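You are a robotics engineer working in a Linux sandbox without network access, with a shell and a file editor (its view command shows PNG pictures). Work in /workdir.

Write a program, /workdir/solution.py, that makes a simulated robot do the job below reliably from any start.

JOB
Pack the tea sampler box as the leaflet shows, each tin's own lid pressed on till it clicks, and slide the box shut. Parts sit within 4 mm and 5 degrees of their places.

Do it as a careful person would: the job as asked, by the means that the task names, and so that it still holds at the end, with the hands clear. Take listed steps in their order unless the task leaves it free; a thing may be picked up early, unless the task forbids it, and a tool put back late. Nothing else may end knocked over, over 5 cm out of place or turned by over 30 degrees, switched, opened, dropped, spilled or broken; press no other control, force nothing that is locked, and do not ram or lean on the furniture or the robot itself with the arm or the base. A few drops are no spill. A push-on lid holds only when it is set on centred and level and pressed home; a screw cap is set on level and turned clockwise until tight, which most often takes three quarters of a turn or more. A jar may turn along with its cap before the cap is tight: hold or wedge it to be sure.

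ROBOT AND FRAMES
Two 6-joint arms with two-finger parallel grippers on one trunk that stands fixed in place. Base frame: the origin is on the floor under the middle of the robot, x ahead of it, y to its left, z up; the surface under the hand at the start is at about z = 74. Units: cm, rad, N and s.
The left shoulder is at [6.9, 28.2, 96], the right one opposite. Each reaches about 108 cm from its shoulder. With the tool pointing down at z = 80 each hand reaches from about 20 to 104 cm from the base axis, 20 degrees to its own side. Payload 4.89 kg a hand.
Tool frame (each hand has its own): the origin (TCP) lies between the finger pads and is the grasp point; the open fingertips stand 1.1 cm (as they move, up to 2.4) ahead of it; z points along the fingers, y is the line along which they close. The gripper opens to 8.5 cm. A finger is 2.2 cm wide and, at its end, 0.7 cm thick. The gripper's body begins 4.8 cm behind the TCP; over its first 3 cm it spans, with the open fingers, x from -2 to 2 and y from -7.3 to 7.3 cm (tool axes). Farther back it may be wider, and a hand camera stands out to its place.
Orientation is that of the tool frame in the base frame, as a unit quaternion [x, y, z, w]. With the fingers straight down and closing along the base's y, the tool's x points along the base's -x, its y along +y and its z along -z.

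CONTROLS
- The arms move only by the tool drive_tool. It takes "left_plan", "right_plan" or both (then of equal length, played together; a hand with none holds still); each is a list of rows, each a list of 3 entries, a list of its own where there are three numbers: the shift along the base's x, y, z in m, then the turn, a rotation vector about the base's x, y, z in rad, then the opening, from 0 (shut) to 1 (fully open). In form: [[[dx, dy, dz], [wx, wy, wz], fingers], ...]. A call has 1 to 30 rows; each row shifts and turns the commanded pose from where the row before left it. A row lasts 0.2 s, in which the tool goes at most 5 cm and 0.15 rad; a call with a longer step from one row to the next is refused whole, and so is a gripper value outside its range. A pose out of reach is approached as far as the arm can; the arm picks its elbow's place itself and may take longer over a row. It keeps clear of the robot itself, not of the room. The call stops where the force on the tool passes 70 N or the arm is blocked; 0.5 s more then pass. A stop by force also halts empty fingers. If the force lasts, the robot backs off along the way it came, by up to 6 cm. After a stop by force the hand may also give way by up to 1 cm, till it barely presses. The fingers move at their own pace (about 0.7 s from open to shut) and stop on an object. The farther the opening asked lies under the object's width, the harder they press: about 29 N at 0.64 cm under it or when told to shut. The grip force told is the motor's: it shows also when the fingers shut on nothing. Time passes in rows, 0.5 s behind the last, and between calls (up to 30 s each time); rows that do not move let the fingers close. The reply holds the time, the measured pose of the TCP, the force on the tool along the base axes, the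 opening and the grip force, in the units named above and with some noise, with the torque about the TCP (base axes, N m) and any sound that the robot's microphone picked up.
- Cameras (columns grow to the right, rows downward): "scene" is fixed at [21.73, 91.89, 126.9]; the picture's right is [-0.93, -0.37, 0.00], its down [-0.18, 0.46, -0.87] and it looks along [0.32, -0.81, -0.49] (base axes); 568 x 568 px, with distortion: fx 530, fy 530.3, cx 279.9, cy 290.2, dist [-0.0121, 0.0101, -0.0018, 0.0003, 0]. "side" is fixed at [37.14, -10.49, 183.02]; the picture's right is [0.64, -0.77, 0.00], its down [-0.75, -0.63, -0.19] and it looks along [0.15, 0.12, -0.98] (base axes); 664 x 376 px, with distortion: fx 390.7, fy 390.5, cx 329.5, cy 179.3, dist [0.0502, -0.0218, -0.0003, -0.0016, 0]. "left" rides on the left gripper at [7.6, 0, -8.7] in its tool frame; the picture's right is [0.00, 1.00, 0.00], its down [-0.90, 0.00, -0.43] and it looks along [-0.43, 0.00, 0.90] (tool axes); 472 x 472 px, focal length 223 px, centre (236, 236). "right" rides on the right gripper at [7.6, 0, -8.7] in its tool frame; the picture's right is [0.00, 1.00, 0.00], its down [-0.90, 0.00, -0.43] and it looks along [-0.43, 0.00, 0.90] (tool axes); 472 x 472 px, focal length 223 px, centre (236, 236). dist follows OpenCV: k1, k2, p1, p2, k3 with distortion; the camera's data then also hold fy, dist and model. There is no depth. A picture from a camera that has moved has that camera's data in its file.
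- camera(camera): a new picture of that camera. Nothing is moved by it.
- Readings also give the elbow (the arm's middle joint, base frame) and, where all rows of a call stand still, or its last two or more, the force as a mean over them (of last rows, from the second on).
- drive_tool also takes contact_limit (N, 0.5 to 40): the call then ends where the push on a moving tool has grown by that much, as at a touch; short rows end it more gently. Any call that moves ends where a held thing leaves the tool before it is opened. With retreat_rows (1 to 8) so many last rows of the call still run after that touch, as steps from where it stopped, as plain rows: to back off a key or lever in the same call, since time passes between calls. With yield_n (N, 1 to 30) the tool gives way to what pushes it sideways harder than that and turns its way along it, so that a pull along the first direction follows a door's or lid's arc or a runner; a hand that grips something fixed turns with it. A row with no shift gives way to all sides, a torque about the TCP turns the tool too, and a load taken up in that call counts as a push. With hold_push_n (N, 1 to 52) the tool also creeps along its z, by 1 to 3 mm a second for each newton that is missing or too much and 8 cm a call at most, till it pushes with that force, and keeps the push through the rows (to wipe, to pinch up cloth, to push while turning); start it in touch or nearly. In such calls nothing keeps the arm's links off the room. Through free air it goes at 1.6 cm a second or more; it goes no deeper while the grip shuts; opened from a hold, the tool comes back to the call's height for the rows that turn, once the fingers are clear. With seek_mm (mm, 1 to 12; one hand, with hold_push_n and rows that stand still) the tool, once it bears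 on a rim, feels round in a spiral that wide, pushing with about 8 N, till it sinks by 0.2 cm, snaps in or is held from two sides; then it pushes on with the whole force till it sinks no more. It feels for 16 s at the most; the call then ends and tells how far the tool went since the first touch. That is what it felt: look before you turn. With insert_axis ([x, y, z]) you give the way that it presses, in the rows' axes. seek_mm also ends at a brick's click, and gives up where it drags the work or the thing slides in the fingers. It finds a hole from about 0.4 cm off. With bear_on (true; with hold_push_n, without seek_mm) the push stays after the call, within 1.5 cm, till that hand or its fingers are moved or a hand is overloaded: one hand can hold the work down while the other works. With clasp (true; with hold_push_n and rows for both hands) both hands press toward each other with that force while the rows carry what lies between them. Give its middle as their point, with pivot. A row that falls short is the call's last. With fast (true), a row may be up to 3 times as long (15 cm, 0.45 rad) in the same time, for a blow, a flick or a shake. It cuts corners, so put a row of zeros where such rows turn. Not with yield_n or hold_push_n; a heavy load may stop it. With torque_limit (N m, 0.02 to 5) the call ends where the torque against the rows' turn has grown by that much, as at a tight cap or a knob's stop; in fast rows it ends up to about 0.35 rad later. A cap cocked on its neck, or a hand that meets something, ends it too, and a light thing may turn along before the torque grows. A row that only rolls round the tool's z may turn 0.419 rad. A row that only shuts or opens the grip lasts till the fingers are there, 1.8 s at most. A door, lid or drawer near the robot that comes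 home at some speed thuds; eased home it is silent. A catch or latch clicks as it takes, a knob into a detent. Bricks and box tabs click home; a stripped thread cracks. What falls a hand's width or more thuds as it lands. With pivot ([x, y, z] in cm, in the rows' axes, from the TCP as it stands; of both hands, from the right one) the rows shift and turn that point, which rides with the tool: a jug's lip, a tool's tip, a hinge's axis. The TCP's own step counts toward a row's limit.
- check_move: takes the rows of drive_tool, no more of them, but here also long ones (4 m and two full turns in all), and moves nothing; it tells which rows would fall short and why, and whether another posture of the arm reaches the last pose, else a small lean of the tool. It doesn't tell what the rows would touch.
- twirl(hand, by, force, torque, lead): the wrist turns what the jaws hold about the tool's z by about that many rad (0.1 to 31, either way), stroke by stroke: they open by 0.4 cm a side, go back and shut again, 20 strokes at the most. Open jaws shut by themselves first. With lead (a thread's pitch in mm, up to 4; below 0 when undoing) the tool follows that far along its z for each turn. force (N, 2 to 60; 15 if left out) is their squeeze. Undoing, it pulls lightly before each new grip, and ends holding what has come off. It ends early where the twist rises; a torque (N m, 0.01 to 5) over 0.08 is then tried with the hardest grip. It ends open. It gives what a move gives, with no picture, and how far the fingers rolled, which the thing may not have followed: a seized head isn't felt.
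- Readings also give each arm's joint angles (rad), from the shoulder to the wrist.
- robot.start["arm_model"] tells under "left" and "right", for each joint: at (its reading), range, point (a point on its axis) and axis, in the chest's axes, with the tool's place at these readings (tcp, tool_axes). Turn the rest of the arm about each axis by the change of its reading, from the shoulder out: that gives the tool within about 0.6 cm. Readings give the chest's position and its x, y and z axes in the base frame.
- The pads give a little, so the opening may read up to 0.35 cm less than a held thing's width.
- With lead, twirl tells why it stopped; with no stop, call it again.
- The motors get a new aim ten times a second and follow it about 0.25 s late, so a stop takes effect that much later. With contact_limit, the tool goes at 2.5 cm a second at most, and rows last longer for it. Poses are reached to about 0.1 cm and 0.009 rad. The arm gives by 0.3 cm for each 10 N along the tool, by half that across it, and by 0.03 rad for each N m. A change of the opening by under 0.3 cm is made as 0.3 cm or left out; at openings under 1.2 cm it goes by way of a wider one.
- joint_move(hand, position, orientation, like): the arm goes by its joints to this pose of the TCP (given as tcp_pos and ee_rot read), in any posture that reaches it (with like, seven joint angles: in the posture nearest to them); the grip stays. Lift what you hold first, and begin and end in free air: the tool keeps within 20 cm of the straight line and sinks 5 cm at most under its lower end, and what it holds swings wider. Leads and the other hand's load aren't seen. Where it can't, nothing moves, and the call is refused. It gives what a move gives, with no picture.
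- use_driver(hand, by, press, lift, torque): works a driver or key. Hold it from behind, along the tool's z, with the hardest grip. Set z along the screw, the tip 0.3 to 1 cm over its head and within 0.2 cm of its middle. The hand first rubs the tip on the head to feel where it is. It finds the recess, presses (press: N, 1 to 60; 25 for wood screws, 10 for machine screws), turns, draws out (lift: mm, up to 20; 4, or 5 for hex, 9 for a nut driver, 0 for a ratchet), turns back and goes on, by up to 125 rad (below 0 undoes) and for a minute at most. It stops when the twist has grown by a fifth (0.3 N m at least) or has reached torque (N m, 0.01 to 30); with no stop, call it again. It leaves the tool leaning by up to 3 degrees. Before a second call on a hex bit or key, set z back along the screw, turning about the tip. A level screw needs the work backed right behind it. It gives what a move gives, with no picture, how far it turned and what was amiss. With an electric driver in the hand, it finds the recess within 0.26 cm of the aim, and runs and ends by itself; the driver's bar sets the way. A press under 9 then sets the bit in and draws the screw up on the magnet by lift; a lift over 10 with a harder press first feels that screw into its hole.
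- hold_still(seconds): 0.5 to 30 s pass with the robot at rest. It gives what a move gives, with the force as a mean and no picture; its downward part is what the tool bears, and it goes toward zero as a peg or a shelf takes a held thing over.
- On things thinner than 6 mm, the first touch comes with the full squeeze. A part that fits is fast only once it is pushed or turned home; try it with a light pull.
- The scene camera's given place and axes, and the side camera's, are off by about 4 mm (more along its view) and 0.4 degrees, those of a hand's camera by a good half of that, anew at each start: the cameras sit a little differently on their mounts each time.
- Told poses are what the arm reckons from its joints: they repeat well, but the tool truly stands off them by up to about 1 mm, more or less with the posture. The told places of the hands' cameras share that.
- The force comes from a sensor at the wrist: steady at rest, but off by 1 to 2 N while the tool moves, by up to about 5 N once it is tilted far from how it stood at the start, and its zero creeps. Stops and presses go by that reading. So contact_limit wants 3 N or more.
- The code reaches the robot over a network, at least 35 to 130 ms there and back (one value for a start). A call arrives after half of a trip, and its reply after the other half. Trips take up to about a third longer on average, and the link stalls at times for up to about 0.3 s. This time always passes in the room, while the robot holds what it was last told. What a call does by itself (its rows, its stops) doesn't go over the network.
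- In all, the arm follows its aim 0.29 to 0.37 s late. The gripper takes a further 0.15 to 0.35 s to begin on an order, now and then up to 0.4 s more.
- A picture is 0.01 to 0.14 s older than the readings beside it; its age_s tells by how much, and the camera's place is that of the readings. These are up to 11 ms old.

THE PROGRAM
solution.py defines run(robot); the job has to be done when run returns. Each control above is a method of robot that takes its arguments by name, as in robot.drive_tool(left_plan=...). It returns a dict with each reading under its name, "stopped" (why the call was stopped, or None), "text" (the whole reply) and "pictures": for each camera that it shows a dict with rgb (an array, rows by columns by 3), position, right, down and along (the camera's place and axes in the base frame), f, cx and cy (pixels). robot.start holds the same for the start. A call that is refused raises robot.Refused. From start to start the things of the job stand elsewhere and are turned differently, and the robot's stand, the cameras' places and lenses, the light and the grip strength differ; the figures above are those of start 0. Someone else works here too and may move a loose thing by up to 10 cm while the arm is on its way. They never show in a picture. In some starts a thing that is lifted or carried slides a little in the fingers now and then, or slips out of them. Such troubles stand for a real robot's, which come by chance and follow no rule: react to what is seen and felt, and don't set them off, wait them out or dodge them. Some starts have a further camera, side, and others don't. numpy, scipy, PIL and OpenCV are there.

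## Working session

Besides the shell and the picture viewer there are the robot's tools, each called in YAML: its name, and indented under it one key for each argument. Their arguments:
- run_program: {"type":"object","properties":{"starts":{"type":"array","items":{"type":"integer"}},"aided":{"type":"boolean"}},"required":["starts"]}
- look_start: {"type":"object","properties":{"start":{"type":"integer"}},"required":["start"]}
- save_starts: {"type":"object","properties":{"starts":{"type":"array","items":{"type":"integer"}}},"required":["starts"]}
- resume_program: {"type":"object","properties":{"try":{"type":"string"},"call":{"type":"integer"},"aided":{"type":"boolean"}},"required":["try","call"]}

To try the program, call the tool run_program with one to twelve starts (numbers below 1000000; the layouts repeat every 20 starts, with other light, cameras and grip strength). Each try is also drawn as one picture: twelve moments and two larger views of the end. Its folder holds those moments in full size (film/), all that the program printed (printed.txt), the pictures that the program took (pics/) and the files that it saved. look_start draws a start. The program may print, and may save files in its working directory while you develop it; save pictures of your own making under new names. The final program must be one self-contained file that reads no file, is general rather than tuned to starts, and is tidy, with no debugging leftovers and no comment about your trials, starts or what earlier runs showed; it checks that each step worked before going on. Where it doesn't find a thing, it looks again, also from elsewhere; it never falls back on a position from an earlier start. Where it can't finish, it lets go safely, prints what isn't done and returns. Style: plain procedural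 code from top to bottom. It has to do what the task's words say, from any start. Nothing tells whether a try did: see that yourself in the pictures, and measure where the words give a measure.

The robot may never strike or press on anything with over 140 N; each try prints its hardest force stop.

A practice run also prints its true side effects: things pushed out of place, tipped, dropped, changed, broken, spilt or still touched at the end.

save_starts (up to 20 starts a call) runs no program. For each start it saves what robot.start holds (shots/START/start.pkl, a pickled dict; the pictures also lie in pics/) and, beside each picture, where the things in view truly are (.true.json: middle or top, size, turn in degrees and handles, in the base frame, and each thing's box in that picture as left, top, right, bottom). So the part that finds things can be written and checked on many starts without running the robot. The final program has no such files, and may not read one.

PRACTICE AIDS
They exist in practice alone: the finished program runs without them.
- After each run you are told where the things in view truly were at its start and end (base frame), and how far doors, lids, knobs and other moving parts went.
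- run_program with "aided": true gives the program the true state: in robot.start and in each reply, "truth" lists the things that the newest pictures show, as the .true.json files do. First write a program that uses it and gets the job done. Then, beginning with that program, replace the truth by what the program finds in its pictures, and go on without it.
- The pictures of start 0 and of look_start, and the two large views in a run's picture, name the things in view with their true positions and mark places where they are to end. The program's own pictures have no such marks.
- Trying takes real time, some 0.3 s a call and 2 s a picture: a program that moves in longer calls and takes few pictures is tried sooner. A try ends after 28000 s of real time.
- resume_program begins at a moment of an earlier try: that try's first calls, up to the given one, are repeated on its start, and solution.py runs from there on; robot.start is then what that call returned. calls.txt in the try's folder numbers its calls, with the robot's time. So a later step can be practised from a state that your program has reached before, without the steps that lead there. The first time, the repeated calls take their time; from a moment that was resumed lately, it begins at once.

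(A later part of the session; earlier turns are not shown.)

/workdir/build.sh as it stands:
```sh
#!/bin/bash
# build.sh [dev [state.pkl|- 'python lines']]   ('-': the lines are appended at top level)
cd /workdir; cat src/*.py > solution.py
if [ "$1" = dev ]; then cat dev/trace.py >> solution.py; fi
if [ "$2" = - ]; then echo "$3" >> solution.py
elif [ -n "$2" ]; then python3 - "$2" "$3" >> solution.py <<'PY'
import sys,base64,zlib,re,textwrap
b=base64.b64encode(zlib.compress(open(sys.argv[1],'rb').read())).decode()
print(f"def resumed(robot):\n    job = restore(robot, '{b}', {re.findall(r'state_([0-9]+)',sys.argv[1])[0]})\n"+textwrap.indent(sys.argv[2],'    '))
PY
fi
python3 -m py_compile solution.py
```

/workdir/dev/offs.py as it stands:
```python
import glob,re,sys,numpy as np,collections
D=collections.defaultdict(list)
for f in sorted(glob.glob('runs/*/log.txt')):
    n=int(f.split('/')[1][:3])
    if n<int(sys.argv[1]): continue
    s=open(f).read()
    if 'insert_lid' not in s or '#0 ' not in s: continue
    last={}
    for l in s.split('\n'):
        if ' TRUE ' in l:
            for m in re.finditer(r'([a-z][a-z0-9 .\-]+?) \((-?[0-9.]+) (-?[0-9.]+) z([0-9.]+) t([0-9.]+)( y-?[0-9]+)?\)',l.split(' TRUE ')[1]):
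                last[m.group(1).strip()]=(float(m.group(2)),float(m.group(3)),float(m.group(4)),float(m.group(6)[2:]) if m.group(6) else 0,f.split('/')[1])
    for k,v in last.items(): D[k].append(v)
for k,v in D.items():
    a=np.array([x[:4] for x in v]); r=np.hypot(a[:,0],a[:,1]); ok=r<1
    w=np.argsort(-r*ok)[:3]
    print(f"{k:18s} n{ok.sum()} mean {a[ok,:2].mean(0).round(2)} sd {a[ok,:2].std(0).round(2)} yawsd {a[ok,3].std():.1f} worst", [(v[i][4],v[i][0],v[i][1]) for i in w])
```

```bash
cd /workdir && python3 dev/offs.py 50; ls runs | tail -5; ls runs/064* | head -30
```

```text
long divider       n46 mean [-0.01 -0.01] sd [0.06 0.06] yawsd 0.4 worst [('054_start41', 0.15, 0.06), ('050_start67', -0.12, -0.08), ('063_start219', -0.12, -0.08)]
short divider-5.3  n46 mean [-0. -0.] sd [0.04 0.05] yawsd 89.2 worst [('054_start202', 0.1, 0.11), ('054_start97', -0.0, -0.11), ('061_start206', 0.1, 0.01)]
short divider0.5   n46 mean [ 0.   -0.01] sd [0.05 0.06] yawsd 89.2 worst [('050_start77', -0.1, -0.11), ('054_start98', 0.1, -0.11), ('061_start208', 0.1, 0.09)]
short divider6.3   n46 mean [ 0.01 -0.  ] sd [0.05 0.05] yawsd 88.5 worst [('054_start98', 0.1, -0.11), ('063_start224', 0.14, -0.03), ('061_start206', 0.1, -0.09)]
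rooibos tin        n46 mean [-0.02  0.03] sd [0.13 0.11] yawsd 0.0 worst [('054_start98', -0.35, 0.15), ('050_start87', -0.32, 0.0), ('054_start96', -0.2, 0.2)]
blue pea tin       n46 mean [-0.02 -0.01] sd [0.1  0.11] yawsd 0.0 worst [('061_start210', 0.24, -0.15), ('061_start205', -0.06, -0.26), ('050_start90', -0.05, -0.24)]
mint tin           n46 mean [-0.01  0.03] sd [0.12 0.12] yawsd 0.0 worst [('061_start210', 0.31, -0.22), ('054_start99', -0.12, 0.33), ('061_start214', 0.26, 0.2)]
fennel tin         n46 mean [-0.03  0.01] sd [0.13 0.08] yawsd 0.0 worst [('061_start210', 0.39, -0.14), ('054_start98', -0.25, -0.15), ('050_start79', -0.27, 0.0)]
hibiscus tin       n46 mean [0.05 0.02] sd [0.1  0.09] yawsd 0.0 worst [('061_start210', 0.32, 0.04), ('061_start214', 0.27, -0.01), ('054_start41', 0.16, 0.19)]
cacao tin          n46 mean [0.03 0.05] sd [0.1  0.08] yawsd 0.0 worst [('063_start221', 0.39, 0.15), ('061_start210', 0.31, -0.07), ('050_start91', 0.21, 0.17)]
rooibos lid        n46 mean [-0.01  0.03] sd [0.13 0.11] yawsd 0.0 worst [('054_start98', -0.35, 0.15), ('050_start87', -0.32, 0.0), ('054_start96', -0.2, 0.2)]
mint lid           n46 mean [-0.01  0.03] sd [0.14 0.12] yawsd 0.0 worst [('061_start210', 0.31, -0.22), ('054_start99', -0.12, 0.33), ('061_start214', 0.26, 0.2)]
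hibiscus lid       n46 mean [0.04 0.02] sd [0.1 0.1] yawsd 0.0 worst [('061_start210', 0.32, 0.04), ('054_start200', 0.25, -0.06), ('063_start228', -0.06, -0.24)]
caddy scoop        n46 mean [0.08 0.03] sd [0.08 0.09] yawsd 1.4 worst [('050_start90', 0.3, 0.2), ('050_start91', 0.21, 0.17), ('061_start210', 0.24, 0.06)]
sliding lid        n46 mean [-0.02  0.  ] sd [0.04 0.07] yawsd 0.1 worst [('050_start71', -0.1, -0.1), ('054_start202', -0.1, -0.1), ('061_start206', -0.1, 0.1)]
063_start225
063_start226
063_start227
063_start228
064_start227
calls.txt
film
film.png
fits.pkl
log.txt
pics
printed.txt
solution.py
state_374.pkl
state_421.pkl
```

```bash
cd /workdir && for r in 054_start98:rooibos 063_start221:cacao 050_start87:rooibos 054_start99:mint 061_start214:mint 050_start79:fennel 061_start205:blue; do d=${r%%:*}; n=${r##*:}; echo "== $d $n"; grep -E "TRUE.*$n| pack \[|TROUBLE" runs/$d/log.txt | grep -B1 -E "TRUE|TROUBLE" | cut -c1-200 | grep -v '^--'; done
```

```text
== 054_start98 rooibos
#164 t=258 pack ['rooibos tin']
  #182 TRUE rooibos tin (-0.05 -0.06 z2.5 t0)
#284 t=460 pack ['rooibos cap']
  #303 TRUE rooibos lid (-0.05 -0.16 z4.4 t0)
#311 t=504 pack ['blue pea cap']
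  #313 TRUE rooibos lid (-0.15 -0.15 z4.2 t0)
  #331 TRUE rooibos tin (-0.35 0.15 z2.5 t0); rooibos lid (-0.35 0.15 z4.2 t0)
== 063_start221 cacao
#231 t=367 pack ['fennel tin']
  #238 TROUBLE in put_in: the fennel tin slipped out of the fingers
#331 t=527 pack ['cacao tin']
  #350 TRUE cacao tin (0.12 0.05 z2.5 t0)
#353 t=565 pack ['rooibos cap']
  #378 TRUE short divider6.3 (-0.04 -0.03 z2.4 t0 y90); short divider-5.3 (-0.04 -0.04 z2.4 t0 y90); hibiscus tin (0.01 0.03 z2.5 t0); fennel tin (-0.03 0.09 z2.5 t0); cacao tin (-0.01 -0.02 z2.5 t0);
#467 t=746 pack ['hibiscus cap']
  #476 TROUBLE in put_in: the hibiscus cap slipped out of the fingers
#556 t=893 pack ['cacao cap']
  #563 TROUBLE in put_in: the cacao cap slipped out of the fingers
  #642 TRUE cacao tin (0.31 -0.01 z2.5 t0)
#650 t=1037 pack ['scoop']
  #652 TRUE cacao tin (0.24 0.11 z2.5 t0)
#670 t=1066 pack ['sliding lid']
  #700 TRUE long divider (0.02 -0.04 z2.4 t0 y0); cacao tin (0.39 0.15 z2.5 t0); sliding lid (0.02 0.04 z6.1 t0 y0); rooibos lid (0.10 0.05 z4.2 t0)
== 050_start87 rooibos
#183 t=272 pack ['rooibos tin']
  #202 TRUE rooibos tin (0.08 -0.03 z2.5 t0)
#305 t=468 pack ['rooibos cap']
  #324 TRUE rooibos lid (0.08 -0.03 z4.4 t0)
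#332 t=510 pack ['blue pea cap']
  #344 TRUE rooibos lid (0.08 -0.03 z4.2 t0)
#370 t=579 pack ['mint cap']
  #398 TRUE rooibos tin (-0.32 0.00 z2.5 t0); rooibos lid (-0.32 0.00 z4.2 t0); mint lid (-0.11 -0.12 z4.4 t0)
== 054_start99 mint
#198 t=302 pack ['mint tin']
  #205 TROUBLE in put_in: the mint tin slipped out of the fingers
  #273 TRUE mint tin (0.05 0.11 z2.5 t0)
#339 t=523 pack ['rooibos cap']
  #345 TROUBLE in fetch: the fingers missed the rooibos cap
#447 t=694 pack ['mint cap']
  #465 TRUE mint lid (-0.04 0.22 z4.4 t0)
#473 t=736 pack ['fennel cap']
  #475 TRUE mint tin (0.07 0.31 z2.5 t0); mint lid (0.07 0.31 z4.2 t0)
#499 t=780 pack ['hibiscus cap']
  #517 TRUE mint tin (-0.12 0.33 z2.5 t0); mint lid (-0.12 0.33 z4.2 t0); hibiscus lid (-0.12 0.02 z4.4 t0)
== 061_start214 mint
#205 t=321 pack ['mint tin']
  #222 TRUE mint tin (0.05 0.12 z2.5 t0)
#225 t=354 pack ['fennel tin']
  #234 TROUBLE in put_in: the fennel tin slipped out of the fingers
#397 t=638 pack ['mint cap']
  #414 TRUE rooibos tin (0.02 0.02 z2.5 t0); mint lid (0.15 0.11 z4.4 t0)
#422 t=681 pack ['fennel cap']
  #424 TRUE mint tin (0.26 0.20 z2.5 t0); mint lid (0.26 0.20 z4.2 t0)
== 050_start79 fennel
#217 t=346 pack ['fennel tin']
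  #234 TRUE fennel tin (0.14 0.05 z2.5 t0)
#461 t=741 pack ['cacao cap']
  #484 TRUE fennel tin (-0.27 0.00 z2.5 t0)
== 061_start205 blue
#176 t=256 pack ['blue pea tin']
  #195 TRUE blue pea tin (0.05 -0.06 z2.5 t0)
#327 t=482 pack ['blue pea cap']
  #369 TRUE blue pea tin (-0.06 -0.26 z2.5 t0)
#470 t=687 pack ['cacao cap']
  #477 TROUBLE in put_in: the cacao cap slipped out of the fingers
```

```bash
cd /workdir && cp -r src src_v2 && ./build.sh && awk 'length>120 {print FILENAME":"FNR": "$0}' src/*.py | sed 's/src\///' ; python3 -m pyflakes solution.py 2>&1 | head; python3 - <<'E'
import ast,collections,re
s=open('/workdir/solution.py').read()
t=ast.parse(s)
names=[n.name for n in t.body if isinstance(n,(ast.FunctionDef,ast.ClassDef))]
for n in t.body:
    if isinstance(n,ast.Assign):
        for x in n.targets:
            names+=[m.id for m in ast.walk(x) if isinstance(m,ast.Name) and isinstance(m.ctx,ast.Store)]
for n in names:
    if len(re.findall(r'\b'+n+r'\b',s))<2: print('unused',n)
E
```

```text
a_head.py:35: TOLERANCES = {"long": (0.3, 0.3, 4, 3), "short": (0.3, 0.3, 4, 3), "tin": (0.65, 0.3, 4, 180), "cap": (0.4, 0.65, 12, 180),
b_geom.py:131:               (-11.7, -10.9, -6.4, 6.4, 0, LEDGE), (-11.7, -11.3, -6.4, 6.4, 0, RIM), (-11.7, 11.7, -6.4, 6.4, 0, FLOOR)]
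b_geom.py:152:     edges += [line((slot + side, 0.2, top / 2), (slot + side, 0.2, open_side), 6) for slot in slots for side in (-0.25, 0.25)]
b_geom.py:216: TIN = shape([circle(1.93, TIN_HEIGHT, 40, look=DARK_ON_LEFT)], round_blocks(2.3, 0, 3.05) + round_blocks(2.1, 3.0, 3.85))
b_geom.py:217: WHOLE_TIN = shape([TIN.edges] + [circle(2.3, z, 28) for z in (0.1, 0.8, 2.1, 3.05)] + [circle(2.12, 3.85, 28)], TIN.blocks)
b_geom.py:235:                     + [rectangle(0.7, 4.55, 1.0, 1.8, 0.4) * [1, 1, 1, -1, -1, -1, 0] + [0, 0, 0, 0, 0, 0, DARK_ON_LEFT]]
b_geom.py:237:                     [(-4.75, 0.3, -0.68, 0.68, 0.32, 1.3), (-4.75, 0.7, -0.4, 0.4, 0.05, 1.56), (0.6, 4.5, -1.28, 1.28, 0.38, 1.76),
b_geom.py:239: SLIDER = shape([rectangle(-11.5, 11.5, 5.9, z) for z in (0.0, 0.4)] + [rectangle(-10.4, 6.0, 5.0, z) for z in (0.0, 0.4)]
b_geom.py:243: SHUT_SLIDER = shape([line((x, -4.8, z), (x, 4.8, z), 20) for x, z in ((-10.4, 0.4), (6.0, 0.4), (10.15, 1.7), (11.45, 1.7))]
b_geom.py:245: LEAFLET = shape([line((0.2, -20.8, 0.25), (0.2, 20.8, 0.25), 60), mirrored(line((0, 20.9, 0.1), (11.5, 20.9, 16.4), 30))],
b_geom.py:269:     pinches += [((x, 0, height), (0, 1, 0), 0.4) for x in (0.6 - half, *places[1::2], half - 0.6) for height in (0.6, 3.0)]
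b_geom.py:280:     top, depths, width, z = (TIN_HEIGHT, (0.85, 0.24), 4.35, FLOOR) if kind == "tin" else (CAP_HEIGHT, (0.72, 0.45), 4.85, CAP_SEAT)
c_arm.py:23:     return np.degrees(np.arctan2(-ahead @ tool[:3, 1], -ahead @ tool[:3, 0])), min(ARM_LENGTH - span, 4 * near, 40 * (bend - 0.38))
c_arm.py:229:         start, end = (raised(pose, max(0.0, height - apply(pose, points)[:, 2].min())) for pose in (job.aim[hand], goal))
c_arm.py:231:         swept = np.vstack([apply(pose, points) for a, b in zip(goals, goals[1:]) for pose in way(hand, a, b, np.linspace(0, 1, 9))])
d_vision.py:71:     lines = np.sqrt(np.maximum(((profile[:, 6:-6] - profile[:, :-12]) * (profile[:, 6:-6] - profile[:, 12:])).sum(2), 0))
d_vision.py:93:                                    (view, edges), to_camera, (at, normal, _) in zip(terms, layout(trial * spread), found)])
e_search.py:34:     edges = thing.edges[(np.abs(thing.edges[:, 5]) < 0.5) & (thing.edges[:, 2] > 0.2) & (thing.edges[:, 6] != THIN_LINE)]
e_search.py:44:         scores.append(sum((maps[level][pad + i:i - pad:2, pad + j:j - pad:2] * np.complex64(np.conj(spin * way) ** 2)).real
e_search.py:47:     peaks = np.argwhere((scores == maximum_filter(scores, (7, 9, 9), mode=("wrap", "nearest", "nearest"))) & (scores > 0.05))
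e_search.py:142:         job.leaflet = fit_widely(job, views, LEAFLET, foot, [0.5, 0.5, 0, 0, 0, 0.02], [frame(y=y) for y in range(-7, 8)])[0]
e_search.py:189:         views = [look(job, hand, viewpoint(centre, height, yaw + turn)) for height, yaw in ((36, 0), (24, 80), (24, -80), (22, 0))]
e_search.py:208:     views = [look(job, hand, viewpoint(apply(job.box, (0, 0, RIM)), height, heading(job.aim[hand]))) for height in (24, 32)]
e_search.py:236:     and how well they agree on the part's paint. Cells on known things are left empty, cells inside speak against edges."""
e_search.py:257:         near = np.flatnonzero(((local > corners_of(thing).min(0) - 0.3) & (local < corners_of(thing).max(0) + 0.3)).all(1))
e_search.py:313:     return [nudge(np.r_[places[index], turns[index].as_rotvec()]) for index in spread_out(places, scores, 1.0, 1)[:count]]
e_search.py:340:     """Fits a part near a pose, freely or as resting with its axis up. Returns how believable the result is, and its pose.
e_search.py:366:     poses += [job.box @ frame(x, 0, LEDGE) for x in np.arange(0.7, 22, 0.5) if part.kind == "lid" and apart(place, job.box) < 25]
e_search.py:392:     grid = np.array(list(product(range(WORK_AREA[0] + 14, WORK_AREA[1], 18), range(WORK_AREA[2] + 12, WORK_AREA[3], 18))))
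f_grip.py:63:     offsets = [frame(x, y) for x, y in ((0.4, 0), (-0.4, 0), (0, 0.4), (0, -0.4))] + [frame(yaw=180)] * (part.kind == "long")
f_grip.py:85:             job.grips[hand] = SimpleNamespace(name=name, hand=hand, width=found, pose=nudge([x, 0, z, 0, pitch, 0]) @ inverse(hold))
f_grip.py:124:                         plans.append((ease + room - strain(hand, tool) - apart(tool, frame(x, y)) / 4, hand, tool, shift))
f_grip.py:182:     """Where a part may be passed on above a point: both tools lean alike, each from its own side, their cameras high."""
g_steps.py:77:     if feel(job, hand, tool_for(job, grip, 0, 0, 4.0, 18)) or feel(job, hand, tool_for(job, grip, 0, 0, 4.0), limit=6.0):
g_steps.py:141:     pose, support = fit_widely(job, views, SHUT_SLIDER if is_lid else part.seen, job.box @ seat, spread, offsets, covers)
g_steps.py:163:     home = tool_at(*job.loose[name][:2, 3], job.table[hand] + CAP_SEAT + CAP_HEIGHT + tip_length(0), heading(job.aim[hand]))
g_steps.py:180:     """Whether the scoop lies upright in its compartment, where the fingers can't take it, but not quite in its place."""
g_steps.py:184:     return name == "scoop" and upright and (np.hypot(x, y) > 0.2 or abs(yaw_of(offset)) > 2.5) and job.nudged.count(name) < 3
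g_steps.py:212:     turn = min((tool_at(0, 0, 0, yaw) for yaw in (90, -90)), key=lambda turn: awkwardness(job, hand, job.box @ wall @ turn))
g_steps.py:227:     short, job.loose[name] = feel(job, hand, tool(3.45, 4.3), limit=6.0, step=0.2), job.box @ wall @ frame(1.35, 0, 2.9, pitch=90)
g_steps.py:231:         job.grips[hand] = SimpleNamespace(name=name, hand=hand, width=opening(job, hand), pose=inverse(job.aim[hand]) @ job.loose.pop(name))
g_steps.py:240:     if PARTS[name].kind == "tin" and -10.9 < x < SHORT_SEATS[-1] and abs(y) < 5.6 and z < 3.4 and job.nudged.count(name) < 6:
g_steps.py:290:     views = [look(job, helper, pose) for pose in (easier_tool(job, helper, sides), viewpoint(mouth, 19, yaw_of(job.box), 25))]
g_steps.py:304:     entered = not (feel(job, hand, tool(11.25, 0.5, 1.0), tool(11.25, -0.1, 1.0), tool(9.5, -0.1, 1.0), limit=8.0, step=0.25)
g_steps.py:328:     home = easier_tool(job, hand, [job.box @ tool_at(BOX_END + 1.3, 0, LEDGE + 0.5 + tip_length(0), yaw) for yaw in (90, -90)])
g_steps.py:343:         tools = [lid @ hold for hand, hold in product(HANDS, PARTS["sliding lid"].holds) if within_reach(hand, lid @ hold)]
g_steps.py:344:         rooms = [leaflet_gap(job, apply(tool, hand_shape(2.0).edges[:, :3])) for tool in tools if tool[0, 3] > WORK_AREA[0] + 4]
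g_steps.py:364:         hand, parts = hand_for(job, job.box @ frame(yaw=turn / 2) @ frame(30.0)), np.linspace(0, turn, abs(turn) // 2 + 2)
h_run.py:54:     job = SimpleNamespace(robot=robot, now=robot.start, clicked=False, box=None, rack=None, leaflet=None, ground=None, grey={},
python3.13: No module named pyflakes
unused run
```

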